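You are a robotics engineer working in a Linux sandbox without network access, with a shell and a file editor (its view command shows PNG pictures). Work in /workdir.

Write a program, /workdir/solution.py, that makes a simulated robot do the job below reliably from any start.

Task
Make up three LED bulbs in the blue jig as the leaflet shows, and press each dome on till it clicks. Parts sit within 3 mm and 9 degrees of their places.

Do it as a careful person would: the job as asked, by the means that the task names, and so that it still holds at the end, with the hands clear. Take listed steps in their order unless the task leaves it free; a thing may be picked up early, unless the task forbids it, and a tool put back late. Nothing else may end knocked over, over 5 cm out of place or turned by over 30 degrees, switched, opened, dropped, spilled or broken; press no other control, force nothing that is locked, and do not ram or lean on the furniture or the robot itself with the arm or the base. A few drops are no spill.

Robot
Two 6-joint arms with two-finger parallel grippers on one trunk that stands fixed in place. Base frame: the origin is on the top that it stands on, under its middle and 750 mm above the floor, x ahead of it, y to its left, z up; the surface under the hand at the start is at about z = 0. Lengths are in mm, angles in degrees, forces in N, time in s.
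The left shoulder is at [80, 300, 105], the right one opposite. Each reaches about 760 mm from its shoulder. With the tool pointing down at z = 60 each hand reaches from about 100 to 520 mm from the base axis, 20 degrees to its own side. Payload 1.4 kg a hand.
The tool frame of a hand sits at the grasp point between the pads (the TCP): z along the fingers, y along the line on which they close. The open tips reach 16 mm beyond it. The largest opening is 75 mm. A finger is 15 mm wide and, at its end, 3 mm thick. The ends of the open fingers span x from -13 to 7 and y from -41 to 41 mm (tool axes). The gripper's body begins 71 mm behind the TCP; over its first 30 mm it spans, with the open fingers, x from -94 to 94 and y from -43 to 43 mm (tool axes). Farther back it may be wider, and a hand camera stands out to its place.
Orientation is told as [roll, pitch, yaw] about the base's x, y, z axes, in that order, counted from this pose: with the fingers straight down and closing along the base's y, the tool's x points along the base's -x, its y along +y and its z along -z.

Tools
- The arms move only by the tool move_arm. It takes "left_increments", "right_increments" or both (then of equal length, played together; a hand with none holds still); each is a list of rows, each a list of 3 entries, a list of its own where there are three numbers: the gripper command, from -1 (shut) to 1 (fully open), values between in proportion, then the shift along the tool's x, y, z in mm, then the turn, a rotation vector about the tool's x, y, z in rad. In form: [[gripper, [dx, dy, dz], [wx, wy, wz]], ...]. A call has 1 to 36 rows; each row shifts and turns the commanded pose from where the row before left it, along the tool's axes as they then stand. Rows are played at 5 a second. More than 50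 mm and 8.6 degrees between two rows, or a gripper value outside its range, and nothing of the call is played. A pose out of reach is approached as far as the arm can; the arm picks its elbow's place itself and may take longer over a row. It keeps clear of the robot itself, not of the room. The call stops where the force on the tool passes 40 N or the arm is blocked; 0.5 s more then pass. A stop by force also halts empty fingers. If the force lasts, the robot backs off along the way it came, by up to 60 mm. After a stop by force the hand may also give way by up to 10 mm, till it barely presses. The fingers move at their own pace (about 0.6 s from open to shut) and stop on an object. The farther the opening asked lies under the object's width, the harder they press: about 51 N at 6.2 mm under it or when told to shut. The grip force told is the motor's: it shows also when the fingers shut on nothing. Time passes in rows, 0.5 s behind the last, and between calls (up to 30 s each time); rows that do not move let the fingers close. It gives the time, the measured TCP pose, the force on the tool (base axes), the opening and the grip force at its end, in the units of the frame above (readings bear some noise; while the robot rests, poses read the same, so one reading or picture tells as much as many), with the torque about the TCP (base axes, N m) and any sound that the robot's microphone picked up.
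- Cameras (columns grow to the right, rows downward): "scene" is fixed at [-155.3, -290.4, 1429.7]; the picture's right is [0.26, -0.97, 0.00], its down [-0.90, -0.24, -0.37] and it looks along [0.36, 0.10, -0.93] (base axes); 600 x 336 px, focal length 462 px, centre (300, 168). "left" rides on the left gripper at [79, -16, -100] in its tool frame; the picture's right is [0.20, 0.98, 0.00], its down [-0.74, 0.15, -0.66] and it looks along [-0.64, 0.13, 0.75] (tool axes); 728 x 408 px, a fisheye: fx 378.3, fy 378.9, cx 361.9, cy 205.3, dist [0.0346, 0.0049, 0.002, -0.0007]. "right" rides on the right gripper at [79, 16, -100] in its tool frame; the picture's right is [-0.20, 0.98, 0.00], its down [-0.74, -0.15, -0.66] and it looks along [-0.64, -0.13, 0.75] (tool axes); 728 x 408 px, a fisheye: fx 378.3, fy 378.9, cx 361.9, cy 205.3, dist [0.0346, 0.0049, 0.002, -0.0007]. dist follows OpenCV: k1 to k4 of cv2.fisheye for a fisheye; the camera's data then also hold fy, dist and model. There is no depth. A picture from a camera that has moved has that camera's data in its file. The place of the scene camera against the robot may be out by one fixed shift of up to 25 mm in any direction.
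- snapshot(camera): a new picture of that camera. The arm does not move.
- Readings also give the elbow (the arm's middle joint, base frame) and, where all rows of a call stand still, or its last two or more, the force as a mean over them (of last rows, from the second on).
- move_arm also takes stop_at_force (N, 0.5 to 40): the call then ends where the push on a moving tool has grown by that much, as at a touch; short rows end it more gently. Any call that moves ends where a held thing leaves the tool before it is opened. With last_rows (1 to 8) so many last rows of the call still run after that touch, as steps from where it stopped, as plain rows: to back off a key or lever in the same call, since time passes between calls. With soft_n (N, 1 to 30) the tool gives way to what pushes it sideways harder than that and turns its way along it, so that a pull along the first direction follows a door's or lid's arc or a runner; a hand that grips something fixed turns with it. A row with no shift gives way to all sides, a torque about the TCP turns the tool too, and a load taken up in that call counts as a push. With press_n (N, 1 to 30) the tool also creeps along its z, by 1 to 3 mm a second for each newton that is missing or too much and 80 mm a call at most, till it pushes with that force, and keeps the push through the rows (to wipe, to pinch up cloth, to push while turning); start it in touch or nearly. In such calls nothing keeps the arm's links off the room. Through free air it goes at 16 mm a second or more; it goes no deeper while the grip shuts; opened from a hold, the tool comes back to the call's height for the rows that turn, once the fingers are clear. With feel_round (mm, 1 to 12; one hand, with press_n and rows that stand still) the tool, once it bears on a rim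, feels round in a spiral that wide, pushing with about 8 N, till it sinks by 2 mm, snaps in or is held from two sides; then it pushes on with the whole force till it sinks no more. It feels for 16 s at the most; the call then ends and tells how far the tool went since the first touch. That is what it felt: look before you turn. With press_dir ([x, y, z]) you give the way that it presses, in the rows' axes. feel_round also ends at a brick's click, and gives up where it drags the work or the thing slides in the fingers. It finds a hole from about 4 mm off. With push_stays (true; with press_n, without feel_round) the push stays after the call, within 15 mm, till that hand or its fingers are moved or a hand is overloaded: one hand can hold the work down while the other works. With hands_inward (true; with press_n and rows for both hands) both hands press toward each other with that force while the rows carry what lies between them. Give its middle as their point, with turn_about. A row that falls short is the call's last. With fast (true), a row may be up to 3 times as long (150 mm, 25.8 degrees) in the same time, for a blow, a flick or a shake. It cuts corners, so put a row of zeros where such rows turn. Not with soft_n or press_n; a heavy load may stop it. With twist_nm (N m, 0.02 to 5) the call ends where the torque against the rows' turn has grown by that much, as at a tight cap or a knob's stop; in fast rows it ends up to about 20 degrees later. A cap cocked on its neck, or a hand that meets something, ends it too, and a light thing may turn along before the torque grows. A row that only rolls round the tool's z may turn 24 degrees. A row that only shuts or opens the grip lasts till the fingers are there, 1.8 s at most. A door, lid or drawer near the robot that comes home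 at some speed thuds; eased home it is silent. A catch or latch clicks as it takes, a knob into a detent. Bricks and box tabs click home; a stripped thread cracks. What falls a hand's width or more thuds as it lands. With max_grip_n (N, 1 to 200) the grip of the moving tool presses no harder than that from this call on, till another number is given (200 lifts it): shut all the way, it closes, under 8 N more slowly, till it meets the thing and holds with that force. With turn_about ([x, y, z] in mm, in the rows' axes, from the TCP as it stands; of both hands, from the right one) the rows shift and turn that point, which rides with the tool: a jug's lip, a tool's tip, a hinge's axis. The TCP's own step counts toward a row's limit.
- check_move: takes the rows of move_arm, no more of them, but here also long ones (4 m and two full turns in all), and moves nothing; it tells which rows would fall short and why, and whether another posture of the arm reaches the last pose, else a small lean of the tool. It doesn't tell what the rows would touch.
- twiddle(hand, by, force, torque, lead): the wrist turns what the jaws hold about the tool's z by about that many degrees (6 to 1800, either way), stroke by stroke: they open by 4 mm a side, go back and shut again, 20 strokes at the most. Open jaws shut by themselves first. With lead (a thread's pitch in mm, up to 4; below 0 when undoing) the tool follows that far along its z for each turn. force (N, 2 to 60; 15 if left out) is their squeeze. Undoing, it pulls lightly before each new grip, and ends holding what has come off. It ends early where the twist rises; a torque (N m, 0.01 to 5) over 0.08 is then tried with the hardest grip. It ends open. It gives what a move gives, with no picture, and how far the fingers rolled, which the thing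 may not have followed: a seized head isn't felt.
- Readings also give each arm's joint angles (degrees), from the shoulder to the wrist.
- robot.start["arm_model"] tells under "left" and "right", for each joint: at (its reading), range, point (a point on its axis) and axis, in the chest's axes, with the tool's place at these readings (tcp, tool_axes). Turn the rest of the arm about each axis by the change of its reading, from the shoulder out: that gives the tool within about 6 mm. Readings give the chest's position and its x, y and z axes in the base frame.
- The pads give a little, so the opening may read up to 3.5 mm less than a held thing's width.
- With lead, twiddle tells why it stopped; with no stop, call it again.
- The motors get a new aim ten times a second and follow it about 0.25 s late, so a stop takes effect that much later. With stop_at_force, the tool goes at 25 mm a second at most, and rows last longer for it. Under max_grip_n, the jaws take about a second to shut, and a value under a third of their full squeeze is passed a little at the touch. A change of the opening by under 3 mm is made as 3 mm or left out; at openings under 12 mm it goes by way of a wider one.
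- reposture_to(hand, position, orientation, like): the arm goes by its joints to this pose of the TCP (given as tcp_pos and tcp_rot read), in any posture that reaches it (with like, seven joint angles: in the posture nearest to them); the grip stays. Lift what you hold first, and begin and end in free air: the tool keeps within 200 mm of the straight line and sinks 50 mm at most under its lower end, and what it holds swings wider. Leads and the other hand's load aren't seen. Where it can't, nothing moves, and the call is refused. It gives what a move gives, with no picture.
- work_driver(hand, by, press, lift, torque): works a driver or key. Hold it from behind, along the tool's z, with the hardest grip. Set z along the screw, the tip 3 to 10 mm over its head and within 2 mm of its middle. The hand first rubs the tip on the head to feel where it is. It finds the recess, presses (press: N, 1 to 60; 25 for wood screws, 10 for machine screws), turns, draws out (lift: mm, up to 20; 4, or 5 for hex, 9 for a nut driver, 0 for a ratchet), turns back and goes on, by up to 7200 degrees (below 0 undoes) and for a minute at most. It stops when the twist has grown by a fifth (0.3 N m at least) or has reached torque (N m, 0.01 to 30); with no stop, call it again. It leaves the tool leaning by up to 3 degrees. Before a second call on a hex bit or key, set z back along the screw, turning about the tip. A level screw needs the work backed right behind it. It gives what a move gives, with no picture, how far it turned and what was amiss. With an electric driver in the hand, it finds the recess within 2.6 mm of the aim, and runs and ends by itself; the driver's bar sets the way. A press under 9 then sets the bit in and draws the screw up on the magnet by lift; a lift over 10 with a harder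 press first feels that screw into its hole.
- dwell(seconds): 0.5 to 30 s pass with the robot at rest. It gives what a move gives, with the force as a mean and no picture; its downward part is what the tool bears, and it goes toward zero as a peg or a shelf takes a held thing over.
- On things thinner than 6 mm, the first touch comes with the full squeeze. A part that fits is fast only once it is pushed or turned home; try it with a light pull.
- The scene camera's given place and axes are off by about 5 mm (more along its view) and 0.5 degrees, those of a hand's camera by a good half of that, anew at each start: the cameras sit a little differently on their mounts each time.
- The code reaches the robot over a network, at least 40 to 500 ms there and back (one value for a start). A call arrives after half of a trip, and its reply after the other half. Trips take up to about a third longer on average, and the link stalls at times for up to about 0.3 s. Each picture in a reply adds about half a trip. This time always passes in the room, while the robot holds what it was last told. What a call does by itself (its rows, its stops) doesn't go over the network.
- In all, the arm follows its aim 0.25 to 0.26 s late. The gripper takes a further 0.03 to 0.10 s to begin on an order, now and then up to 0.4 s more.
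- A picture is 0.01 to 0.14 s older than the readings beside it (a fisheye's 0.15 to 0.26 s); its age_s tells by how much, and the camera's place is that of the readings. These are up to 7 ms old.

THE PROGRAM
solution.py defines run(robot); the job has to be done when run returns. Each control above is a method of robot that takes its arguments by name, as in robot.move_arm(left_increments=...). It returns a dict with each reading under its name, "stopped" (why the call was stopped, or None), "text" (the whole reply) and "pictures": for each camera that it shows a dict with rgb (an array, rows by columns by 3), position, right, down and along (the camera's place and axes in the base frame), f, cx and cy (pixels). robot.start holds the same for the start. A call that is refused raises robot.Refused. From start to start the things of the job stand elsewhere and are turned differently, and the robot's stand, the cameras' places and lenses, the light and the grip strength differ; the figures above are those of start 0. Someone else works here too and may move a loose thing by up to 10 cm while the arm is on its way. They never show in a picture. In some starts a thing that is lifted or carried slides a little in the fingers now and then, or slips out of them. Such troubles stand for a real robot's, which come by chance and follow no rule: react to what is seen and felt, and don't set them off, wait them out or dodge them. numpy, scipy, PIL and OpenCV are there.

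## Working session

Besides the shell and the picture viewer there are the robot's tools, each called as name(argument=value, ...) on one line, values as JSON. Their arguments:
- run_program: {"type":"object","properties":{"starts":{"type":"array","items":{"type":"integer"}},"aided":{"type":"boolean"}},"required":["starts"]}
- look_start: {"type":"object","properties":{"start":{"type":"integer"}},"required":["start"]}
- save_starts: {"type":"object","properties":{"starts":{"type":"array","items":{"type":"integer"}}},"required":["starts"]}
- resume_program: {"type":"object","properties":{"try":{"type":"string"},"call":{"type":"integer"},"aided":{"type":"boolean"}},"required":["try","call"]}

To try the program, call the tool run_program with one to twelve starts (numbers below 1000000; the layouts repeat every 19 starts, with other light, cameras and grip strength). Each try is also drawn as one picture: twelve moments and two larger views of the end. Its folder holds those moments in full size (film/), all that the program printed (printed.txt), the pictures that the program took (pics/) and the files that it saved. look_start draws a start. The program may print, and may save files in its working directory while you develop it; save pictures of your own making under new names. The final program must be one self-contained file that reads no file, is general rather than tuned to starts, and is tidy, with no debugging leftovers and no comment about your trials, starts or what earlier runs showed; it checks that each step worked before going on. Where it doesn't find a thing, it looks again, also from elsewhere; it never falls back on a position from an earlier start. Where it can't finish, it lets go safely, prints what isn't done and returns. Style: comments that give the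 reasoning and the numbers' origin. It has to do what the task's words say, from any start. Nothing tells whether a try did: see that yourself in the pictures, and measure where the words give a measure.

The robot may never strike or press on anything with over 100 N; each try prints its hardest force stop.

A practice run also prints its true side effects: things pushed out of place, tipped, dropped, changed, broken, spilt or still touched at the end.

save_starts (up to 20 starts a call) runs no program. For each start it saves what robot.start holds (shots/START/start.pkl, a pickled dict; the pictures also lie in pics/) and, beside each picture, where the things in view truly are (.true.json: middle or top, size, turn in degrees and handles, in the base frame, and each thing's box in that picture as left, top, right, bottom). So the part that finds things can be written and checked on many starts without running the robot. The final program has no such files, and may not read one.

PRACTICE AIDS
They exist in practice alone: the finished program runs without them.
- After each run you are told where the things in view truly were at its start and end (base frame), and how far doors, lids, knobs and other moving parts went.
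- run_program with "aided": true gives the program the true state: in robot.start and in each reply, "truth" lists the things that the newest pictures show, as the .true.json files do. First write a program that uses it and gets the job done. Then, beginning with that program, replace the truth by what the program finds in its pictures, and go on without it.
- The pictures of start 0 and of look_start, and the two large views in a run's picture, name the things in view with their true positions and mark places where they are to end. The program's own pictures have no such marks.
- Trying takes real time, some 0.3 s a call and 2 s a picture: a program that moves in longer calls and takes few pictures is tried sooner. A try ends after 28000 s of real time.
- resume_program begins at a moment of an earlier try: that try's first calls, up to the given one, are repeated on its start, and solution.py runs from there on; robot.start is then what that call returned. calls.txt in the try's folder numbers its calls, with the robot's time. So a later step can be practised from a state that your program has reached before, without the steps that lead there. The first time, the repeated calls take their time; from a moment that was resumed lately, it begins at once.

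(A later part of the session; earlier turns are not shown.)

run_program(starts=[57,61,64,68,71,52,47,49], aided=true)

```text
start 57: the program ran to its end; ended at 1636 s after 564 calls; force stops 0; side effects: none; picture: runs/038_start57/film.png
truly, at the start (base frame, mm): bulb housing middle [219.0, 10.0, 45.0], turned -36.0 degrees; green driver board middle [485.0, 31.0, 26.0], turned -47.0 degrees; yellow-dotted lamp plate middle [304.0, -400.0, 26.0], turned -90.0 degrees; bulb housing middle [484.0, 147.0, 45.0], turned 123.0 degrees; green driver board middle [244.0, -104.0, 26.0], turned -107.0 degrees; yellow-dotted lamp plate middle [304.0, -475.0, 26.0], turned -90.0 degrees; bulb housing middle [405.0, 246.0, 45.0], turned 159.0 degrees; green driver board middle [229.0, 237.0, 26.0], turned 66.0 degrees; yellow-dotted lamp plate middle [304.0, -550.0, 26.0], turned -90.0 degrees; opal dome middle [430.0, -220.0, 35.0], turned -148.0 degrees; opal dome middle [436.0, -542.0, 35.0], turned 166.0 degrees; opal dome middle [366.0, -629.0, 35.0], turned 64.0 degrees; bulb job board middle [359.0, -190.0, 19.0], turned -90.0 degrees; blue bulb jig middle [314.0, -190.0, 35.0], turned -90.0 degrees; bulb leaflet middle [626.0, -209.0, 133.0], turned -90.0 degrees
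truly, at the end (base frame, mm): bulb housing middle [314.0, -285.0, 73.0], turned -92.0 degrees; yellow-dotted lamp plate middle [314.0, -190.0, 99.0], turned -22.0 degrees; bulb housing middle [314.0, -95.0, 73.0], turned 93.0 degrees; green driver board middle [313.0, -286.0, 94.0], turned -32.0 degrees; yellow-dotted lamp plate middle [313.0, -285.0, 99.0], turned -36.0 degrees; bulb housing middle [314.0, -190.0, 73.0], turned -88.0 degrees; yellow-dotted lamp plate middle [315.0, -94.0, 99.0], turned -5.0 degrees; opal dome middle [314.0, -190.0, 123.0], turned -46.0 degrees; opal dome middle [520.0, -362.0, 36.0], turned 3.0 degrees; opal dome middle [314.0, -95.0, 123.0], turned 167.0 degrees; blue bulb jig middle [314.0, -190.0, 35.0], turned -90.0 degrees; bulb job board middle [359.0, -190.0, 19.0], turned -90.0 degrees; bulb leaflet middle [626.0, -209.0, 133.0], turned -90.0 degrees
Setback: the held thing left the tool (test)
Setback: no free way
Setback: the driver board is not where it was
Setback: the held thing left the tool (test)
Setback: stopped in row 2 (right hand): the held thing left the tool; the commanded pose is now the measured one
Setback: the driver board is not where it was
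Setback: the held thing left the tool (test)
Setback: the held thing left the tool (test)
Setback: no dome within reach
Setback: no dome within reach
Setback: no dome within reach
Setback: no dome within reach
Setback: no dome within reach
Setback: no dome within reach
Setback: no dome within reach
Setback: no dome within reach
Setback: no dome within reach
Setback: no dome within reach
Setback: no dome within reach
Setback: no dome within reach
Not done: the right bulb lacks its dome.

start 61: the program ran to its end; ended at 1279 s after 568 calls; force stops 0; side effects: none; picture: runs/038_start61/film.png
truly, at the start (base frame, mm): bulb housing middle [211.0, 81.0, 45.0], turned 84.0 degrees; green driver board middle [401.0, -36.0, 26.0], turned 97.0 degrees; yellow-dotted lamp plate middle [304.0, -400.0, 26.0], turned -90.0 degrees; bulb housing middle [478.0, 124.0, 45.0], turned -172.0 degrees; green driver board middle [429.0, 51.0, 26.0], turned 167.0 degrees; yellow-dotted lamp plate middle [304.0, -475.0, 26.0], turned -90.0 degrees; bulb housing middle [330.0, 246.0, 45.0], turned 91.0 degrees; green driver board middle [481.0, 194.0, 26.0], turned 175.0 degrees; yellow-dotted lamp plate middle [304.0, -550.0, 26.0], turned -90.0 degrees; opal dome middle [425.0, -330.0, 35.0], turned 152.0 degrees; opal dome middle [447.0, -463.0, 35.0], turned 104.0 degrees; opal dome middle [444.0, -582.0, 35.0], turned -72.0 degrees; blue bulb jig middle [314.0, -190.0, 35.0], turned -90.0 degrees; bulb job board middle [359.0, -190.0, 19.0], turned -90.0 degrees; new armature middle [219.0, -910.0, 78.0], turned -90.0 degrees; wooden armature block middle [219.0, -910.0, 12.0], turned -90.0 degrees
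truly, at the end (base frame, mm): bulb housing middle [314.0, -190.0, 73.0], turned 94.0 degrees; green driver board middle [315.0, -190.0, 94.0], turned 114.0 degrees; yellow-dotted lamp plate middle [314.0, -285.0, 99.0], turned -92.0 degrees; bulb housing middle [314.0, -285.0, 73.0], turned -93.0 degrees; green driver board middle [314.0, -285.0, 94.0], turned 137.0 degrees; yellow-dotted lamp plate middle [315.0, -191.0, 99.0], turned -50.0 degrees; bulb housing middle [314.0, -95.0, 73.0], turned 89.0 degrees; green driver board middle [205.0, -687.0, 14.0], turned -62.0 degrees; yellow-dotted lamp plate middle [300.0, -553.0, 28.0], turned -87.0 degrees; opal dome middle [425.0, -330.0, 35.0], turned 152.0 degrees; opal dome middle [314.0, -285.0, 123.0], turned 105.0 degrees; opal dome middle [314.0, -190.0, 123.0], turned -10.0 degrees; blue bulb jig middle [314.0, -190.0, 35.0], turned -90.0 degrees; bulb job board middle [359.0, -190.0, 19.0], turned -90.0 degrees; bulb leaflet middle [629.0, -186.0, 133.0], turned -91.0 degrees
Setback: the held thing left the tool (test)
Setback: the held thing left the tool (test)
Setback: the fingers missed the driver board
Setback: no driver board within reach
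Setback: no driver board within reach
Setback: no driver board within reach
Setback: no driver board within reach
Setback: no driver board within reach
Setback: no driver board within reach
Setback: no driver board within reach
Setback: no driver board within reach
Setback: no driver board within reach
Setback: no driver board within reach
Setback: no driver board within reach
Setback: the fingers missed the lamp plate
Not done: the left bulb lacks its driver board, lamp plate, dome.

start 64: the program ran to its end; ended at 1277 s after 485 calls; force stops 0; side effects: none; picture: runs/038_start64/film.png
truly, at the start (base frame, mm): bulb housing middle [220.0, -47.0, 45.0], turned -158.0 degrees; green driver board middle [458.0, -21.0, 26.0], turned -16.0 degrees; yellow-dotted lamp plate middle [304.0, -400.0, 26.0], turned -90.0 degrees; bulb housing middle [216.0, 38.0, 45.0], turned 100.0 degrees; green driver board middle [440.0, 230.0, 26.0], turned 119.0 degrees; yellow-dotted lamp plate middle [304.0, -475.0, 26.0], turned -90.0 degrees; bulb housing middle [221.0, 183.0, 45.0], turned 55.0 degrees; green driver board middle [378.0, 170.0, 26.0], turned -99.0 degrees; yellow-dotted lamp plate middle [304.0, -550.0, 26.0], turned -90.0 degrees; opal dome middle [444.0, -276.0, 35.0], turned -133.0 degrees; opal dome middle [503.0, -545.0, 35.0], turned 113.0 degrees; opal dome middle [211.0, -531.0, 35.0], turned -29.0 degrees; blue bulb jig middle [314.0, -190.0, 35.0], turned -90.0 degrees; bulb job board middle [359.0, -190.0, 19.0], turned -90.0 degrees; new armature middle [219.0, -910.0, 78.0], turned -90.0 degrees; wooden armature block middle [219.0, -910.0, 12.0], turned -90.0 degrees
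truly, at the end (base frame, mm): bulb housing middle [314.0, -285.0, 73.0], turned 88.0 degrees; bulb housing middle [314.0, -190.0, 73.0], turned 90.0 degrees; yellow-dotted lamp plate middle [315.0, -95.0, 99.0], turned -36.0 degrees; bulb housing middle [314.0, -95.0, 73.0], turned 89.0 degrees; green driver board middle [315.0, -95.0, 94.0], turned -114.0 degrees; opal dome middle [314.0, -190.0, 123.0], turned 168.0 degrees; opal dome middle [314.0, -285.0, 123.0], turned 108.0 degrees; opal dome middle [314.0, -95.0, 123.0], turned 62.0 degrees; blue bulb jig middle [314.0, -190.0, 35.0], turned -90.0 degrees; bulb job board middle [359.0, -190.0, 19.0], turned -90.0 degrees; bulb leaflet middle [626.0, -142.0, 133.0], turned -89.0 degrees
Setback: the held thing left the tool (test)
Setback: the held thing left the tool (test)
Setback: the held thing left the tool (test)
Setback: the held thing left the tool (test)

start 68: the program ran to its end; ended at 1106 s after 372 calls; force stops 0; side effects: none; picture: runs/038_start68/film.png
truly, at the start (base frame, mm): green driver board middle [449.0, 0.0, 26.0], turned 7.0 degrees; yellow-dotted lamp plate middle [304.0, -400.0, 26.0], turned -90.0 degrees; bulb housing middle [211.0, 46.0, 45.0], turned 93.0 degrees; green driver board middle [381.0, 56.0, 26.0], turned 40.0 degrees; yellow-dotted lamp plate middle [304.0, -475.0, 26.0], turned -90.0 degrees; bulb housing middle [330.0, 204.0, 45.0], turned -163.0 degrees; green driver board middle [472.0, 77.0, 26.0], turned -136.0 degrees; yellow-dotted lamp plate middle [304.0, -550.0, 26.0], turned -90.0 degrees; opal dome middle [460.0, -342.0, 35.0], turned 166.0 degrees; opal dome middle [216.0, -319.0, 35.0], turned -166.0 degrees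; opal dome middle [497.0, -519.0, 35.0], turned -102.0 degrees; bulb job board middle [359.0, -190.0, 19.0], turned -90.0 degrees; blue bulb jig middle [314.0, -190.0, 35.0], turned -90.0 degrees; bulb leaflet middle [621.0, -190.0, 133.0], turned -90.0 degrees
truly, at the end (base frame, mm): bulb housing middle [180.0, -256.0, 19.0], turned -21.0 degrees; green driver board middle [449.0, 0.0, 26.0], turned 7.0 degrees; yellow-dotted lamp plate middle [304.0, -400.0, 26.0], turned -90.0 degrees; bulb housing middle [314.0, -190.0, 73.0], turned 92.0 degrees; green driver board middle [315.0, -190.0, 94.0], turned 25.0 degrees; yellow-dotted lamp plate middle [315.0, -95.0, 99.0], turned -51.0 degrees; bulb housing middle [314.0, -95.0, 73.0], turned 87.0 degrees; green driver board middle [315.0, -95.0, 94.0], turned -167.0 degrees; yellow-dotted lamp plate middle [315.0, -190.0, 99.0], turned -66.0 degrees; opal dome middle [314.0, -190.0, 123.0], turned 167.0 degrees; opal dome middle [216.0, -319.0, 35.0], turned -166.0 degrees; opal dome middle [314.0, -95.0, 123.0], turned -57.0 degrees; blue bulb jig middle [314.0, -190.0, 35.0], turned -90.0 degrees; bulb job board middle [359.0, -190.0, 19.0], turned -90.0 degrees; bulb leaflet middle [621.0, -190.0, 133.0], turned -90.0 degrees
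Setback: the held thing left the tool (test)
Setback: no housing within reach
Setback: no housing within reach
Setback: no housing within reach
Setback: no housing within reach
Setback: no housing within reach
Setback: no housing within reach
Setback: no housing within reach
Setback: no housing within reach
Setback: no housing within reach
Setback: no housing within reach
Setback: no housing within reach
Setback: no housing within reach
Setback: the held thing left the tool (test)
Setback: the held thing left the tool (test)
Not done: the right bulb lacks its housing, driver board, lamp plate, dome.

start 71: the program ran to its end; ended at 1249 s after 422 calls; force stops 0; side effects: none; picture: runs/038_start71/film.png
truly, at the start (base frame, mm): bulb housing middle [227.0, -56.0, 45.0], turned 101.0 degrees; green driver board middle [411.0, -113.0, 26.0], turned -45.0 degrees; yellow-dotted lamp plate middle [304.0, -400.0, 26.0], turned -90.0 degrees; bulb housing middle [212.0, 187.0, 45.0], turned -178.0 degrees; yellow-dotted lamp plate middle [304.0, -475.0, 26.0], turned -90.0 degrees; bulb housing middle [293.0, 133.0, 45.0], turned -43.0 degrees; green driver board middle [434.0, 180.0, 26.0], turned 157.0 degrees; yellow-dotted lamp plate middle [304.0, -550.0, 26.0], turned -90.0 degrees; opal dome middle [433.0, -316.0, 35.0], turned -175.0 degrees; opal dome middle [208.0, -487.0, 35.0], turned -22.0 degrees; opal dome middle [450.0, -517.0, 35.0], turned -64.0 degrees; bulb job board middle [359.0, -190.0, 19.0], turned -90.0 degrees; blue bulb jig middle [314.0, -190.0, 35.0], turned -90.0 degrees; bulb leaflet middle [621.0, -190.0, 133.0], turned -90.0 degrees
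truly, at the end (base frame, mm): bulb housing middle [314.0, -190.0, 73.0], turned 91.0 degrees; green driver board middle [315.0, -285.0, 94.0], turned 16.0 degrees; yellow-dotted lamp plate middle [315.0, -285.0, 99.0], turned -59.0 degrees; bulb housing middle [314.0, -285.0, 73.0], turned -91.0 degrees; green driver board middle [315.0, -190.0, 94.0], turned -90.0 degrees; yellow-dotted lamp plate middle [420.0, -264.0, 18.0], turned -54.0 degrees; bulb housing middle [314.0, -95.0, 73.0], turned -92.0 degrees; green driver board middle [313.0, -95.0, 94.0], turned 111.0 degrees; yellow-dotted lamp plate middle [315.0, -190.0, 99.0], turned -7.0 degrees; opal dome middle [433.0, -316.0, 35.0], turned -175.0 degrees; opal dome middle [314.0, -190.0, 123.0], turned 68.0 degrees; opal dome middle [314.0, -285.0, 123.0], turned -15.0 degrees; blue bulb jig middle [314.0, -190.0, 35.0], turned -90.0 degrees; bulb job board middle [359.0, -190.0, 19.0], turned -90.0 degrees; bulb leaflet middle [621.0, -190.0, 133.0], turned -90.0 degrees
Setback: the held thing left the tool (test)
Setback: the held thing left the tool (test)
Setback: the held thing left the tool (test)
Setback: no lamp plate within reach
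Setback: no lamp plate within reach
Setback: no lamp plate within reach
Setback: no lamp plate within reach
Setback: no lamp plate within reach
Setback: no lamp plate within reach
Setback: no lamp plate within reach
Setback: no lamp plate within reach
Setback: no lamp plate within reach
Setback: no lamp plate within reach
Setback: no lamp plate within reach
Setback: no lamp plate within reach
Setback: the held thing left the tool (test)
Not done: the left bulb lacks its lamp plate, dome.

start 52: the program ran to its end; ended at 868 s after 348 calls; force stops 0; side effects: none; picture: runs/038_start52/film.png
truly, at the start (base frame, mm): bulb housing middle [227.0, -56.0, 45.0], turned 101.0 degrees; green driver board middle [411.0, -113.0, 26.0], turned -45.0 degrees; yellow-dotted lamp plate middle [304.0, -400.0, 26.0], turned -90.0 degrees; bulb housing middle [212.0, 187.0, 45.0], turned -178.0 degrees; yellow-dotted lamp plate middle [304.0, -475.0, 26.0], turned -90.0 degrees; bulb housing middle [293.0, 133.0, 45.0], turned -43.0 degrees; green driver board middle [434.0, 180.0, 26.0], turned 157.0 degrees; yellow-dotted lamp plate middle [304.0, -550.0, 26.0], turned -90.0 degrees; opal dome middle [433.0, -316.0, 35.0], turned -175.0 degrees; opal dome middle [208.0, -487.0, 35.0], turned -22.0 degrees; opal dome middle [450.0, -517.0, 35.0], turned -64.0 degrees; bulb job board middle [359.0, -190.0, 19.0], turned -90.0 degrees; blue bulb jig middle [314.0, -190.0, 35.0], turned -90.0 degrees; bulb leaflet middle [621.0, -190.0, 133.0], turned -90.0 degrees
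truly, at the end (base frame, mm): bulb housing middle [314.0, -95.0, 73.0], turned 88.0 degrees; green driver board middle [411.0, -113.0, 26.0], turned -45.0 degrees; yellow-dotted lamp plate middle [315.0, -285.0, 99.0], turned -39.0 degrees; bulb housing middle [314.0, -285.0, 73.0], turned 89.0 degrees; green driver board middle [315.0, -285.0, 94.0], turned -137.0 degrees; yellow-dotted lamp plate middle [315.0, -95.0, 99.0], turned -18.0 degrees; bulb housing middle [308.0, -30.0, 32.0], turned -102.0 degrees; green driver board middle [315.0, -95.0, 94.0], turned 111.0 degrees; yellow-dotted lamp plate middle [344.0, -357.0, 18.0], turned -57.0 degrees; opal dome middle [433.0, -316.0, 35.0], turned -175.0 degrees; opal dome middle [314.0, -285.0, 123.0], turned 6.0 degrees; opal dome middle [314.0, -95.0, 123.0], turned 13.0 degrees; blue bulb jig middle [314.0, -190.0, 35.0], turned -90.0 degrees; bulb job board middle [359.0, -190.0, 19.0], turned -90.0 degrees; bulb leaflet middle [621.0, -190.0, 133.0], turned -90.0 degrees
Setback: the held thing left the tool (test)
Setback: no housing within reach
Setback: no housing within reach
Setback: no housing within reach
Setback: no housing within reach
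Setback: no housing within reach
Setback: no housing within reach
Setback: no housing within reach
Setback: no housing within reach
Setback: no housing within reach
Setback: no housing within reach
Setback: no housing within reach
Setback: no housing within reach
Setback: the held thing left the tool (test)
Setback: the held thing left the tool (test)
Not done: the middle bulb lacks its housing, driver board, lamp plate, dome.

start 47: the program ran to its end; ended at 1314 s after 497 calls; force stops 0; side effects: none; picture: runs/038_start47/film.png
truly, at the start (base frame, mm): bulb housing middle [345.0, 369.0, 45.0], turned 104.0 degrees; green driver board middle [423.0, 105.0, 26.0], turned -110.0 degrees; yellow-dotted lamp plate middle [304.0, -250.0, 26.0], turned -90.0 degrees; bulb housing middle [234.0, 139.0, 45.0], turned 0.0 degrees; green driver board middle [238.0, -36.0, 26.0], turned 163.0 degrees; yellow-dotted lamp plate middle [304.0, -325.0, 26.0], turned -90.0 degrees; bulb housing middle [466.0, 337.0, 45.0], turned 89.0 degrees; green driver board middle [505.0, 204.0, 26.0], turned -96.0 degrees; yellow-dotted lamp plate middle [304.0, -400.0, 26.0], turned -90.0 degrees; opal dome middle [433.0, -171.0, 35.0], turned 33.0 degrees; opal dome middle [341.0, -493.0, 31.0], turned 50.0 degrees; opal dome middle [506.0, -326.0, 35.0], turned 81.0 degrees; bulb job board middle [359.0, -40.0, 19.0], turned -90.0 degrees; blue bulb jig middle [314.0, -40.0, 35.0], turned -90.0 degrees; bulb leaflet middle [621.0, -40.0, 133.0], turned -90.0 degrees
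truly, at the end (base frame, mm): bulb housing middle [314.0, 55.0, 73.0], turned 90.0 degrees; green driver board middle [314.0, -39.0, 94.0], turned 90.0 degrees; yellow-dotted lamp plate middle [314.0, -39.0, 99.0], turned -68.0 degrees; bulb housing middle [314.0, -40.0, 73.0], turned -89.0 degrees; yellow-dotted lamp plate middle [389.0, -106.0, 18.0], turned -64.0 degrees; bulb housing middle [314.0, -135.0, 73.0], turned 87.0 degrees; green driver board middle [313.0, 55.0, 94.0], turned -124.0 degrees; opal dome middle [314.0, -135.0, 123.0], turned 62.0 degrees; opal dome middle [341.0, -493.0, 31.0], turned 50.0 degrees; opal dome middle [314.0, -40.0, 123.0], turned 127.0 degrees; blue bulb jig middle [314.0, -40.0, 35.0], turned -90.0 degrees; bulb job board middle [359.0, -40.0, 19.0], turned -90.0 degrees
Setback: the housing is not where it was
Setback: the held thing left the tool (test)
Setback: the held thing left the tool (test)
Setback: the lamp plate did not go in
Setback: the held thing left the tool (test)
Setback: no lamp plate within reach
Setback: no lamp plate within reach
Setback: no lamp plate within reach
Setback: no lamp plate within reach
Setback: no lamp plate within reach
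Setback: no lamp plate within reach
Setback: no lamp plate within reach
Setback: no lamp plate within reach
Setback: no lamp plate within reach
Setback: no lamp plate within reach
Setback: no lamp plate within reach
Setback: the held thing left the tool (test)
Not done: the left bulb lacks its lamp plate, dome.

start 49: the program ran to its end; ended at 1952 s after 514 calls; force stops 0; side effects: none; picture: runs/038_start49/film.png
truly, at the start (base frame, mm): green driver board middle [449.0, 0.0, 26.0], turned 7.0 degrees; yellow-dotted lamp plate middle [304.0, -400.0, 26.0], turned -90.0 degrees; bulb housing middle [211.0, 46.0, 45.0], turned 93.0 degrees; green driver board middle [381.0, 56.0, 26.0], turned 40.0 degrees; yellow-dotted lamp plate middle [304.0, -475.0, 26.0], turned -90.0 degrees; bulb housing middle [330.0, 204.0, 45.0], turned -163.0 degrees; green driver board middle [472.0, 77.0, 26.0], turned -136.0 degrees; yellow-dotted lamp plate middle [304.0, -550.0, 26.0], turned -90.0 degrees; opal dome middle [460.0, -342.0, 35.0], turned 166.0 degrees; opal dome middle [216.0, -319.0, 35.0], turned -166.0 degrees; opal dome middle [497.0, -519.0, 35.0], turned -102.0 degrees; bulb job board middle [359.0, -190.0, 19.0], turned -90.0 degrees; blue bulb jig middle [314.0, -190.0, 35.0], turned -90.0 degrees; bulb leaflet middle [621.0, -190.0, 133.0], turned -90.0 degrees
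truly, at the end (base frame, mm): bulb housing middle [314.0, -95.0, 73.0], turned 89.0 degrees; green driver board middle [449.0, 0.0, 26.0], turned 7.0 degrees; yellow-dotted lamp plate middle [303.0, -400.0, 26.0], turned -91.0 degrees; bulb housing middle [314.0, -190.0, 73.0], turned 89.0 degrees; yellow-dotted lamp plate middle [315.0, -95.0, 99.0], turned -45.0 degrees; bulb housing middle [342.0, -417.0, 31.0], turned -163.0 degrees; opal dome middle [378.0, -323.0, 36.0], turned 156.0 degrees; opal dome middle [314.0, -95.0, 123.0], turned 103.0 degrees; opal dome middle [314.0, -190.0, 123.0], turned -42.0 degrees; blue bulb jig middle [314.0, -190.0, 35.0], turned -90.0 degrees; bulb job board middle [359.0, -190.0, 19.0], turned -90.0 degrees; bulb leaflet middle [621.0, -190.0, 133.0], turned -90.0 degrees
Setback: the held thing left the tool (test)
Setback: no housing within reach
Setback: no housing within reach
Setback: no housing within reach
Setback: no housing within reach
Setback: no housing within reach
Setback: no housing within reach
Setback: no housing within reach
Setback: no housing within reach
Setback: no housing within reach
Setback: no housing within reach
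Setback: no housing within reach
Setback: no housing within reach
Setback: the held thing left the tool (test)
Setback: the dome is not where it was
Setback: the held thing left the tool (test)
Not done: the right bulb lacks its housing, driver board, lamp plate, dome.
```

```bash
cd /workdir; for s in 57 61 64 68 71 52 47 49; do echo "== $s"; grep -A7 "DROPPED" runs/038_start$s/log.txt | grep -v "reach \[\|KEY\|STOPPED\|CHECKP\|Setback: the held\|^--" | cut -c1-200 | sed 's/  */ /g' | grep "DROPPED\|spot\|confirm\|PLAN\|Setback"; done
```

```text
== 57
[62 v25] DROPPED housing 0.84 [314.6, -88.0, 141.6]
[75 v29] spot housing [ 304.19 -103.06 22. ]
[78 v30] spot housing [ 379.19 -103.06 22. ]
[80 v31] spot housing [266.69 -38.11 22. ]
[234 v65] DROPPED driver board 0.9 [313.5, -179.6, 167.7]
[245 v69] spot driver board [ 300.19 -195.84 22. ] [ 226. -161. 21.] t116 0.85
[249 v71] confirm driver board 0.75 [ 225.8 -161.36 20.11] 116.02
[249 v71] PLAN driver board right 3.99 lean 30 h 18.0 [480.05 13.73 25.64] 1.2 -> [ 298.15 -199.27 80. ] 0.0
[387 v98] DROPPED lamp plate 0.29 [389.7, -347.3, 140.1]
[392 v99] spot lamp plate [ 367.96 -357.8 22. ] [ 331. -432. 16.] t0 0.70
[396 v101] confirm lamp plate 0.79 [ 329.65 -431.65 18.12] 0.18
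[396 v101] PLAN lamp plate right 1.45 lean 10 h 9.3 [ 329.65 -431.65 18.12] 0.18 -> [ 293.6 -294.33 93. ] 0.0
[473 v111] DROPPED dome 0.86 [315.3, -284.6, 154.1]
[484 v115] spot dome [ 293.86 -296.61 22. ]
[486 v116] spot dome [ 368.86 -296.61 22. ] [ 490. -379. 38.] t96 0.76
[490 v118] confirm dome 0.54 [ 491.23 -378.58 38.16] 92.05
== 61
[89 v32] DROPPED housing 0.36 [364.7, -76.7, 197.5]
[94 v33] spot housing [381.08 -80.4 22. ] [453. -46. 31.] t74 0.98
[99 v35] confirm housing 0.92 [452.57 -45.88 31.25] 73.57
[181 v51] DROPPED driver board 0.79 [313.0, -89.1, 163.2]
[194 v55] spot driver board [325.62 -89.44 22. ] [ 397. -117. 22.] t113 0.75
[199 v57] confirm driver board 0.73 [ 397.6 -117.27 21.65] 110.5
[199 v57] PLAN driver board right 2.8 lean 30 h 18.0 [435.82 56.48 25.35] 1.1 -> [ 327.42 -282.42 80. ] 0.0
== 64
[106 v35] DROPPED housing 0.89 [317.4, -188.4, 139.7]
[117 v39] spot housing [ 317.24 -186.97 22. ] [ 394. -167. 31.] t73 1.02
[121 v41] confirm housing 0.96 [ 393.45 -167.34 31.24] 73.79
[121 v41] PLAN housing right 1.7 lean 100 h 56.0 [ 393.45 -167.34 31.24] 73.79 -> [ 209.32 -198.4 23.19] 74.0
[210 v60] DROPPED driver board 0.68 [321.4, -77.1, 196.6]
[223 v64] spot driver board [323.63 -76.29 22. ] [403. -12. 25.] t0 0.86
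[228 v66] confirm driver board 0.82 [403.51 -11.99 25.62] 0.38
[228 v66] PLAN driver board left 6.01 lean 30 h 18.0 [376.98 171.23 25.68] 0.22 -> [314.33 -94.67 80. ] 0.0
[337 v82] DROPPED lamp plate 0.21 [375.2, -428.7, 151.7]
[342 v83] spot lamp plate [ 380.6 -430.23 22. ] [ 328. -408. 22.] t17 0.74 [ 328. -408. 18.] t172 0.68
[346 v85] confirm lamp plate 0.82 [ 327.26 -407.61 24.12] 18.1
[346 v85] PLAN lamp plate right 11.71 lean 20 h 9.3 [ 327.26 -407.61 24.12] 18.1 -> [ 479.96 -188.61 12. ] 0.0
[395 v94] DROPPED dome 0.73 [309.5, -286.8, 170.9]
[407 v98] spot dome [ 313.61 -287.2 22. ] [ 394. -328. 36.] t2 0.86 [ 386. -329. 31.] t89 0.56
[412 v100] confirm dome 0.79 [ 394.57 -328.15 35.29] 1.69
[412 v100] PLAN dome right 1.04 lean 20 h 16.0 [ 214.08 -530.96 35.4 ] 2.44 -> [314.33 -94.67 100. ] 0.0
== 68
[61 v25] DROPPED housing 0.5 [281.7, -143.1, 152.7]
[234 v71] DROPPED driver board 0.21 [386.7, 12.2, 129.1]
[239 v72] spot driver board [383.3 14.07 22. ] [378. 56. 25.] t0 0.83
[244 v74] confirm driver board 0.82 [377.95 56.1 25.68] 0.52
[244 v74] PLAN driver board right 5.2 lean 20 h 18.0 [377.95 56.1 25.68] 0.52 -> [ 310.62 -188.2 80. ] 0.0
[276 v78] DROPPED lamp plate 0.17 [364.3, -471.0, 101.6]
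[281 v79] spot lamp plate [ 362.46 -468.21 22. ] [ 301. -550. 26.] t0 0.74
[285 v81] confirm lamp plate 0.79 [ 300.71 -549.13 25.98] 0.13
[285 v81] PLAN lamp plate right 3.02 lean 10 h 9.3 [ 300.71 -549.13 25.98] 0.13 -> [ 310.62 -188.2 93. ] 0.0
== 71
[66 v25] DROPPED housing 0.62 [345.5, -114.1, 237.5]
[79 v29] spot housing [346.23 -97.57 22. ] [289. -8. 31.] t73 0.97
[84 v31] confirm housing 0.9 [289.42 -7.85 31.2 ] 73.85
[174 v46] DROPPED driver board 0.76 [302.8, -100.2, 174.3]
[187 v50] spot driver board [309.59 -82.01 22. ] [372. 18. 25.] t0 0.83
[192 v52] confirm driver board 0.82 [372.32 18.14 25.72] 0.45
[192 v52] PLAN driver board right 4.59 lean 30 h 18.0 [ 221.35 -146.49 25.65] 0.34 -> [ 310.37 -181.41 80. ] 0.0
[278 v65] DROPPED lamp plate 0.48 [408.5, -165.4, 199.5]
[283 v66] spot lamp plate [ 406.91 -154.21 22. ] [ 420. -253. 16.] t0 0.73 [ 416. -251. 15.] t175 0.78
[287 v68] confirm lamp plate 0.84 [ 418.76 -252.67 10.51] 176.25
[287 v68] PLAN lamp plate right 1.67 lean 10 h 9.3 [ 305.7 -391.81 25.83] 0.45 -> [ 312.73 -276.47 93. ] 0.0
[363 v96] DROPPED dome 0.23 [419.6, -404.7, 120.4]
[368 v97] spot dome [ 423.19 -395.05 22. ] [ 452. -477. 36.] t3 0.77 [ 442. -471. 35.] t82 0.65
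[372 v99] confirm dome 0.73 [ 452.51 -476.83 35.3 ] 1.79
[372 v99] PLAN dome right 1.51 lean 20 h 16.0 [ 211.81 -480.77 35.53] 2.1 -> [ 310.37 -181.41 100. ] 0.0
== 52
[84 v29] DROPPED housing 0.6 [331.0, -136.4, 151.6]
[226 v72] DROPPED lamp plate 0.65 [312.4, -287.7, 165.3]
[237 v76] spot lamp plate [ 313.28 -279.41 22. ] [ 346. -348. 18.] t0 0.75 [ 345. -348. 10.] t176 0.89
[241 v78] confirm lamp plate 0.87 [ 345.01 -348. 8.69] 176.14
[241 v78] PLAN lamp plate right 1.33 lean 20 h 9.3 [ 308.12 -467.06 25.62] 0.32 -> [308.34 -86.33 93. ] 0.0
[313 v88] DROPPED dome 0.26 [265.2, -432.5, 103.9]
[318 v89] spot dome [ 268.89 -425.32 22. ] [ 238. -466. 36.] t0 0.70
[322 v91] confirm dome 0.7 [ 238.2 -465.3 35.03] 1.28
[322 v91] PLAN dome right 2.5 lean 20 h 16.0 [ 238.2 -465.3 35.03] 1.28 -> [ 313.17 -276.7 100. ] 0.0
== 47
[113 v37] DROPPED housing 0.77 [243.9, 117.2, 115.0]
[118 v38] spot housing [246.41 109.61 22. ] [255. 120. 45.] t0 0.71
[123 v40] confirm housing 0.8 [254.88 119.66 44.79] 0.46
[123 v40] PLAN housing right 5.33 lean 20 h 56.0 [254.88 119.66 44.79] 0.46 -> [ 317.16 -136.66 40. ] 0.0
[177 v47] DROPPED driver board 0.55 [325.7, -18.9, 186.4]
[190 v51] spot driver board [328.34 -25.93 22. ] [383. 8. 24.] t1 0.78
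[194 v53] confirm driver board 0.66 [382.53 6.18 25.68] 0.56
[194 v53] PLAN driver board right 6.92 lean 30 h 18.0 [241.92 -37.3 25.49] 0.74 -> [ 317.16 -136.66 80. ] 0.0
[346 v72] DROPPED lamp plate 0.39 [389.1, -150.3, 131.0]
[351 v73] spot lamp plate [ 390.83 -150.71 22. ]
[353 v74] spot lamp plate [ 465.83 -150.71 22. ]
[355 v75] spot lamp plate [353.33 -85.75 22. ] [ 392. -108. 19.] t0 0.71 [ 392. -108. 10.] t177 0.80
[359 v77] confirm lamp plate 0.84 [ 392.19 -107.76 8.84] 176.21
[359 v77] PLAN lamp plate right 1.76 lean 20 h 9.3 [ 306.41 -251.62 25.95] 0.12 -> [317.87 -41.73 93. ] 0.0
[430 v103] DROPPED dome 0.28 [443.4, -224.6, 110.5]
[435 v104] spot dome [ 448.85 -226.71 22. ] [ 488. -293. 37.] t101 0.63
[439 v106] confirm dome 0.38 [ 493.55 -296.05 33.11] 102.15
[441 v107] spot dome [ 523.85 -226.71 22. ] [ 499. -301. 35.] t1 0.79 [ 493. -300. 28.] t97 0.65
[445 v109] confirm dome 0.78 [ 499.08 -300.72 35.33] 3.83
[445 v109] PLAN dome right 2.35 lean 30 h 16.0 [ 499.08 -300.72 35.33] 3.83 -> [317.87 -41.73 100. ] 0.0
== 49
[101 v31] DROPPED housing 0.72 [384.4, -288.9, 188.4]
[106 v32] spot housing [ 393.83 -285.23 22. ] [ 503. -305. 29.] t28 0.50
[110 v34] confirm housing 0.37 [ 504.77 -302.62 33.79] 39.73
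[112 v35] spot housing [ 468.83 -285.23 22. ]
[114 v36] spot housing [ 356.33 -220.28 22. ]
[116 v37] spot housing [ 356.33 -350.18 22. ]
[118 v38] spot housing [ 460.45 -258.41 22. ]
[304 v116] DROPPED driver board 0.14 [435.6, 33.9, 116.4]
[309 v117] spot driver board [431.98 35.28 22. ] [469. 78. 25.] t6 0.78 [466. 76. 24.] t115 0.51
[315 v119] confirm driver board 0.84 [468.31 77.27 25.5 ] 0.73
[315 v119] PLAN driver board left 4.27 lean 30 h 18.0 [468.31 77.27 25.5 ] 0.73 -> [310.43 -93.39 80. ] 0.0
[452 v139] DROPPED dome 0.82 [313.5, -98.1, 183.5]
[466 v143] spot dome [307.82 -98.29 22. ]
[468 v144] spot dome [382.82 -98.29 22. ]
[471 v145] spot dome [270.32 -33.34 22. ]
```

```bash
cd /workdir && python3 dev/brief.py 038_start61 195 420 | cut -c1-330 | head -40; echo; python3 dev/brief.py 038_start52 84 130 | cut -c1-200 | head -14;  echo; python3 dev/brief.py 038_start49 100 220 | cut -c1-200 | head -60
```

```text
[199 v57] confirm driver board 0.73 [397.6 -117.27 21.65] 110.5 
[199 v57] PLAN driver board right 2.8 lean 30 h 18.0 [435.82 56.48 25.35] 1.1 -> [327.42 -282.42 80.] 0.0 
    v58 take[0.44 0.24 -0.3 0.44 -0.82 0.] 0.77 gap8.9 v59 h(-1.0,-0.1,-0.4,-1°|0.74,0.75) n[0.85 0.04] [0.66] 0(-1.1,0.2,24.0) 0(-1.8,-1.2,16.6) 0(-2.4,-1.0,8.7) 0(-0.8,-0.5,1.0) v60 insp 0.59 0.31 0.18
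[219 v60] PLAN driver board right 4.07 lean 10 h 18.0 [409.42 -31.39 25.54] 0.74 -> [325.44 -187.44 80.] 0.0 
    v61 take[0.3 -0.13 -0.47 -0.26 -0.82 -0.01] 0.79 gap8.6 v62 h(-0.4,-0.1,0.2,-0°|0.87,0.87) n[0.42 0.57] [0.65] 0(-1.1,-0.4,24.9) 0(-1.6,0.4,16.8) 0(-1.6,-0.5,8.4) 0(0.3,0.1,-0.2) v63 insp 0.64 0.32 0.4
[238 v63] PLAN driver board right 19.5 lean -100 h 18.0 [397.6 -117.27 21.65] 110.5 -> [251.42 71.82 27.09] 113.0 
    v64 take[-0.13 0.05 0.01 0.34 0.13 -0.56] 0.63 gap25.4
[249 v64] PRINT Setback: the fingers missed the driver board 
[254 v65] spot driver board [397.32 -117.39 22.] [526. -56. 23.] t116 0.54 
[259 v67] confirm driver board 0.0 [528.87 -54.72 24.26] 132.28 
[262 v68] spot driver board [472.32 -117.39 22.] 
[264 v69] spot driver board [359.82 -52.44 22.] 
[266 v70] spot driver board [359.82 -182.34 22.] 
[268 v71] spot driver board [333.93 -117.22 22.] 
[271 v72] spot driver board [473.9 -114.25 22.] 
[274 v73] spot driver board [336.9 -257.19 22.] 
[276 v74] spot driver board [330.97 22.75 22.] 
[278 v75] spot driver board [476.86 -254.22 22.] 
[281 v76] spot driver board [470.93 25.72 22.] 
[284 v77] spot driver board [193.96 -120.18 22.] 
[287 v78] spot driver board [196.93 -260.15 22.] 
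[290 v79] spot driver board [191. 19.79 22.] 
[293 v80] spot driver board [339.86 -397.15 22.] 
[295 v81] spot driver board [328. 162.72 22.] 
[297 v82] spot driver board [479.83 -394.19 22.] 
[300 v83] spot driver board [467.97 165.69 22.] 
[303 v84] spot driver board [199.89 -400.12 22.] 
[305 v85] spot driver board [188.03 159.75 22.] 
[307 v86] spot driver board [342.83 -537.12 22.] 
[309 v87] spot driver board [482.8 -534.16 22.] 
[312 v88] spot driver board [325.03 302.69 22.] 
[315 v89] spot driver board [465. 305.65 22.] 
[318 v90] spot driver board [202.86 -540.09 22.] 
[320 v91] spot driver board [185.07 299.72 22.] 
[322 v92] spot driver board [345.79 -677.09 22.] 
[324 v93] spot driver board [485.76 -674.13 22.] 
[326 v94] spot driver board [205.82 -680.06 22.] 
[328 v95] spot driver board [525.96 -55.99 22.] 
[331 v96] spot driver board [488.46 8.96 22.] 
[334 v97] spot driver board [488.46 -120.94 22.] 

[84 v29] DROPPED housing 0.6 [331.0, -136.4, 151.6] 
[84 v29] PRINT Setback: the held thing left the tool (test) 
    v30 insp 0.12 5.17 3.85 v31 insp 0.1 4.02 0.73 v32 insp 0.1 1.29 1.64 v33 insp 0.23 17.09 3.1 v34 insp 0.15 16.48 2.52 v35 insp 0.13 2.45 4.26
[103 v36] spot housing [328.27 -124.4 22.] [300. -21. 32.] t73 0.96 
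[108 v38] confirm housing 0.93 [300.54 -21.28 31.66] 73.56 
[108 v38] pins -78.09 0.83 
[108 v38] PLAN housing right 2.94 lean 20 h 56.0 [220.17 -49.65 45.2] 0.45 -> [308.34 -86.33 40.] 0.0 
    v39 take[-0.04 0.64 -0.22 0.6 0.19 0.] 0.75 gap54.5 v40 h(-0.0,-0.4,-0.0,0°|0.81,0.81) n[-0.27 -0.44] [0.92] 0(0.4,0.1,15.1) 0(0.3,0.0,7.2) 0(0.6,-0.1,0.9) v41 insp 0.78 0.43 0.34

[100 v31] KEY heard thud 
[101 v31] DROPPED housing 0.72 [384.4, -288.9, 188.4] 
[101 v31] PRINT Setback: the held thing left the tool (test) 
[106 v32] spot housing [393.83 -285.23 22.] [503. -305. 29.] t28 0.50 
[110 v34] confirm housing 0.37 [504.77 -302.62 33.79] 39.73 
[112 v35] spot housing [468.83 -285.23 22.] 
[114 v36] spot housing [356.33 -220.28 22.] 
[116 v37] spot housing [356.33 -350.18 22.] 
[118 v38] spot housing [460.45 -258.41 22.] 
[120 v39] spot housing [320.45 -258.42 22.] 
[122 v40] spot housing [460.46 -398.41 22.] 
[124 v41] spot housing [320.46 -398.42 22.] 
[126 v42] spot housing [460.44 -118.41 22.] 
[128 v43] spot housing [320.44 -118.42 22.] 
[131 v44] spot housing [180.45 -258.44 22.] 
[133 v45] spot housing [180.46 -398.44 22.] 
[136 v46] spot housing [460.48 -538.41 22.] 
[138 v47] spot housing [320.48 -538.42 22.] 
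[140 v48] spot housing [180.44 -118.44 22.] 
[143 v49] spot housing [460.42 21.59 22.] 
[145 v50] spot housing [320.42 21.58 22.] 
[148 v51] spot housing [180.48 -538.44 22.] 
[150 v52] spot housing [180.42 21.56 22.] 
[152 v53] spot housing [460.49 -678.41 22.] 
[154 v54] spot housing [320.49 -678.42 22.] 
[156 v55] spot housing [180.49 -678.44 22.] 
[159 v56] spot housing [460.41 161.59 22.] 
[161 v57] spot housing [320.41 161.58 22.] 
[163 v58] spot housing [180.41 161.56 22.] 
[165 v59] spot housing [460.4 301.59 22.] 
[167 v60] spot housing [320.4 301.58 22.] 
[170 v61] spot housing [180.4 301.56 22.] 
[172 v62] spot housing [503.23 -304.9 22.] 
[174 v63] spot housing [465.73 -239.95 22.] 
[176 v64] spot housing [465.73 -369.85 22.] 
[178 v65] spot housing [460.45 -258.41 22.] 
[180 v66] spot housing [460.46 -398.41 22.] 
[182 v67] spot housing [320.45 -258.42 22.] 
[185 v68] spot housing [460.44 -118.41 22.] 
[188 v69] spot housing [320.46 -398.42 22.] 
[190 v70] spot housing [460.48 -538.41 22.] 
[192 v71] spot housing [320.44 -118.42 22.] 
[194 v72] spot housing [320.48 -538.42 22.] 
[197 v73] spot housing [180.45 -258.44 22.] 
[199 v74] spot housing [460.42 21.59 22.] 
[201 v75] spot housing [180.46 -398.44 22.] 
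[203 v76] spot housing [180.44 -118.44 22.] 
[205 v77] spot housing [320.42 21.58 22.] 
[208 v78] spot housing [460.49 -678.41 22.] 
[210 v79] spot housing [180.48 -538.44 22.] 
[212 v80] spot housing [320.49 -678.42 22.] 
[214 v81] spot housing [180.42 21.56 22.] 
[217 v82] spot housing [460.41 161.59 22.] 
[220 v83] spot housing [180.49 -678.44 22.] 
```

```bash
cd /workdir && cat dev/show.py; cat dev/lib.py | head -60; python3 dev/brief.py 038_start61 334 700 | grep -v "^\[.*spot.*22.\] $" | cut -c1-250 | head -20
```

```text
"""show.py run i j k ... : views with the fitted things drawn (c = crop round the last fit)"""
exec(open('/workdir/dev/lib.py').read())
SH={s.name:s for s in (*PARTS,HOLDER,CUP,PEDESTAL)}
run=sorted(glob.glob('/workdir/runs/%s*'%sys.argv[1]))[0].split('/')[-1];V,cal,D=views_of(run);ims=[];crop='c' in sys.argv;raw='r' in sys.argv
for i in [int(a) for a in sys.argv[2:] if a.lstrip('-').isdigit()]:
    v=V[i];M=D['views'][i].get('marks',[]);last={n:Thing(SH[n],T) for n,T in M}
    marks=[] if raw else [(Trace(t,v,[o for o in last.values() if o is not t]).uv,c) for t,c in zip(last.values(),[(255,0,0),(0,0,255),(0,200,0),(255,0,255)]*9)]
    if crop and last:
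        t=list(last.values())[0];ims.append(zoom(v,v.project(t.middle),1.7*max(np.hypot(t.shape.radius,t.shape.height/2),28)*378/np.linalg.norm(t.middle-v.eye),330,marks,i))
    else: ims.append(zoom(v,size=500,marks=marks,label=i))
tile(ims,3 if crop else 2)
import glob,pickle,sys,time
for _f in sorted(glob.glob('/workdir/src/*.py')): exec(compile(open(_f).read(),_f,'exec'))
note=lambda *a:print(*a);checkpoint=lambda j:None
np.set_printoptions(precision=2,suppress=True,linewidth=200)
PLAY=np.array([.15,.02,.03,.04,.04,.04])
def load(path,names=None):
    import re,os
    L=pickle.load(open(path,'rb'));st=pickle.load(open('/workdir/shots/%d/start.pkl'%int(re.search(r'start(\d+)',path).group(1)),'rb'))
    cal={h:Calibration(h,st) for h in HANDS};V=[];prev={}
    for e in L:
        h=e['cam'];q=(joints_for(h,read_pose(e['read'],h))+joints_for(h,camera_pose(e['pic'])@inverse(cal[h].given_mount)))/2
        q0,p0=prev.get(h,(q,0));p=np.clip(p0-(q-q0),-PLAY,PLAY);prev[h]=(q,p)
        if names and e['name'] not in names: continue
        v=View(e['pic'],cal[h],q+p,e['read'][h+'_finger_gap']);v.name=e['name'];v.truth=e['truth'];V.append(v)
    return V,cal
def loadcal(run,names=None):
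    V,cal=load(f'/workdir/runs/{run}/log.pkl');c,N=pickle.load(open(f'/workdir/runs/{run}/cal.pkl','rb'))
    for h in HANDS: cal[h].set(c[h])
    for v,n in zip(V,N): v.nudge=n;v.place()
    return [v for v in V if not names or v.name in names],cal
def alltruth(V):
    out={}
    for v in V:
        for t in v.truth or []: out[(t['name'],tuple(t['centre']))]=t
    return list(out.values())
def mosaic(V,z=12,f=lambda v:v.rgb,res=1.):
    xs,ys=np.meshgrid(np.arange(600,100,-res),np.arange(560,-720,-res),indexing='ij');G=np.stack([xs,ys,0*xs+z],-1);S=[]
    for v in V:
        uv=v.project(G);im=sample(f(v).astype(np.float32),uv);ok=v.inside(uv)&(np.linalg.norm(G-v.eye,axis=-1)<400)&(sample(v.rgb,uv).max(-1)>70);im[~ok]=np.nan;S.append(im)
    import warnings;warnings.simplefilter('ignore')
    return np.nan_to_num(np.nanmedian(S,0)).astype(np.uint8)
def views_of(run):
    D=pickle.load(open(f'/workdir/runs/{run}/views.pkl','rb'));cal={}
    for h,(x,m) in D['cal'].items():
        c=cal[h]=Calibration.__new__(Calibration);c.hand=h;c.given_mount=m;c.set(x)
    V=[]
    for i,d in enumerate(D['views']):
        v=View(dict(rgb=d['rgb'] if d['rgb'].ndim==3 else cv2.imdecode(d['rgb'],1),f=d['focal'][0],fy=d['focal'][1],cx=d['centre'][0],cy=d['centre'][1],dist=d['dist']),cal[d['hand']],d['q'],d['gap']);v.nudge=d['nudge'];v.place();v.truth=d.get('truth');v.call=d.get('call');v.index=i;V.append(v)
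    return V,cal,D
def tile(ims,cols,out='/workdir/v/a.png'):
    H=max(i.shape[0] for i in ims);W=max(i.shape[1] for i in ims)
    ims=[cv2.copyMakeBorder(i,0,H-i.shape[0],0,W-i.shape[1],0) for i in ims]
    while len(ims)%cols: ims.append(ims[0]*0)
    cv2.imwrite(out,np.vstack([np.hstack(ims[i:i+cols]) for i in range(0,len(ims),cols)])[:,:,::-1])
def zoom(v,c=None,half=None,size=400,marks=(),label='',gamma=True):
    """crop round pixel c, turned upright; marks: list of (uv array, colour)"""
    if c is None: k=size/728;M=np.array([[-k,0,727*k],[0,-k,407*k]]);sz=(size,int(408*k))
    else: k=size/(2*half);M=np.array([[-k,0,size/2+k*c[0]],[0,-k,size/2+k*c[1]]]);sz=(size,size)
    im=cv2.warpAffine(v.rgb if k>=1 else cv2.GaussianBlur(v.rgb,(0,0),.4/k),M,sz,flags=cv2.INTER_CUBIC)
    if gamma: g=np.log(0.5)/np.log(max(np.mean(im[im>0]) if im.any() else 99,5)/255);im=(255*(im/255.)**min(g,1)).astype(np.uint8)
    for uv,col in marks:
        for p in np.reshape(uv,(-1,2))@M[:,:2].T+M[:,2]:
            if np.isfinite(p).all() and abs(p).max()<5000: cv2.circle(im,tuple(np.round(p*16).astype(int).tolist()),14,col,-1,cv2.LINE_AA,4)
    cv2.putText(im,str(label),(4,16),0,.5,(255,0,0),1,cv2.LINE_AA);return im
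[460 v148] PRINT Setback: no driver board within reach 
[460 v148] PRINT Setback: no driver board within reach 
[460 v148] PRINT Setback: no driver board within reach 
[460 v148] PRINT Setback: no driver board within reach 
[460 v148] PRINT Setback: no driver board within reach 
[460 v148] PRINT Setback: no driver board within reach 
[460 v148] PRINT Setback: no driver board within reach 
[460 v148] PRINT Setback: no driver board within reach 
[460 v148] PRINT Setback: no driver board within reach 
[460 v148] PRINT Setback: no driver board within reach 
[460 v148] PRINT Setback: no driver board within reach 
[460 v148] PLAN lamp plate right 1.16 lean 20 h 9.3 [323.04 -547.42 25.71] 0.27 -> [327.42 -282.42 93.] 0.0 
[461 v148] KEY heard thud 
    v149 take[-0.1 0.01 0.13 -0.3 0.04 -0.] 0.69 gap31.4
[470 v149] PRINT Setback: the fingers missed the lamp plate 
[475 v150] spot lamp plate [323.18 -547.15 22.] [319. -552. 27.] t14 0.74 [319. -549. 26.] t169 0.75 
[479 v152] confirm lamp plate 0.93 [320.83 -549.77 19.71] 166.72 
[479 v152] PLAN lamp plate right 1.85 lean 20 h 9.3 [321.59 -472.58 25.62] 0.36 -> [325.44 -187.44 93.] 0.0 
    v153 take[0.11 -0.11 -0.08 0.2 -0.17 -0.] 0.75 gap15.8 v154 h(0.5,0.0,-0.4,-1°|0.76,0.78) n[0.42 0.44] [0.75] dip0.2 0(0.4,0.4,0.0) v155 insp 0.63 1.91 0.67
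[497 v155] PLAN lamp plate right 2.84 lean 20 h 9.3 [319.88 -397.6 25.92] 0.57 -> [327.42 -282.42 93.] 0.0 
```

```bash
cd /workdir && python3 dev/show.py 038_start61 64 65 148 149 r && cp v/a.png v/b.png && python3 dev/show.py 038_start49 32 37 41 46 r
```

```text
(no output)
```

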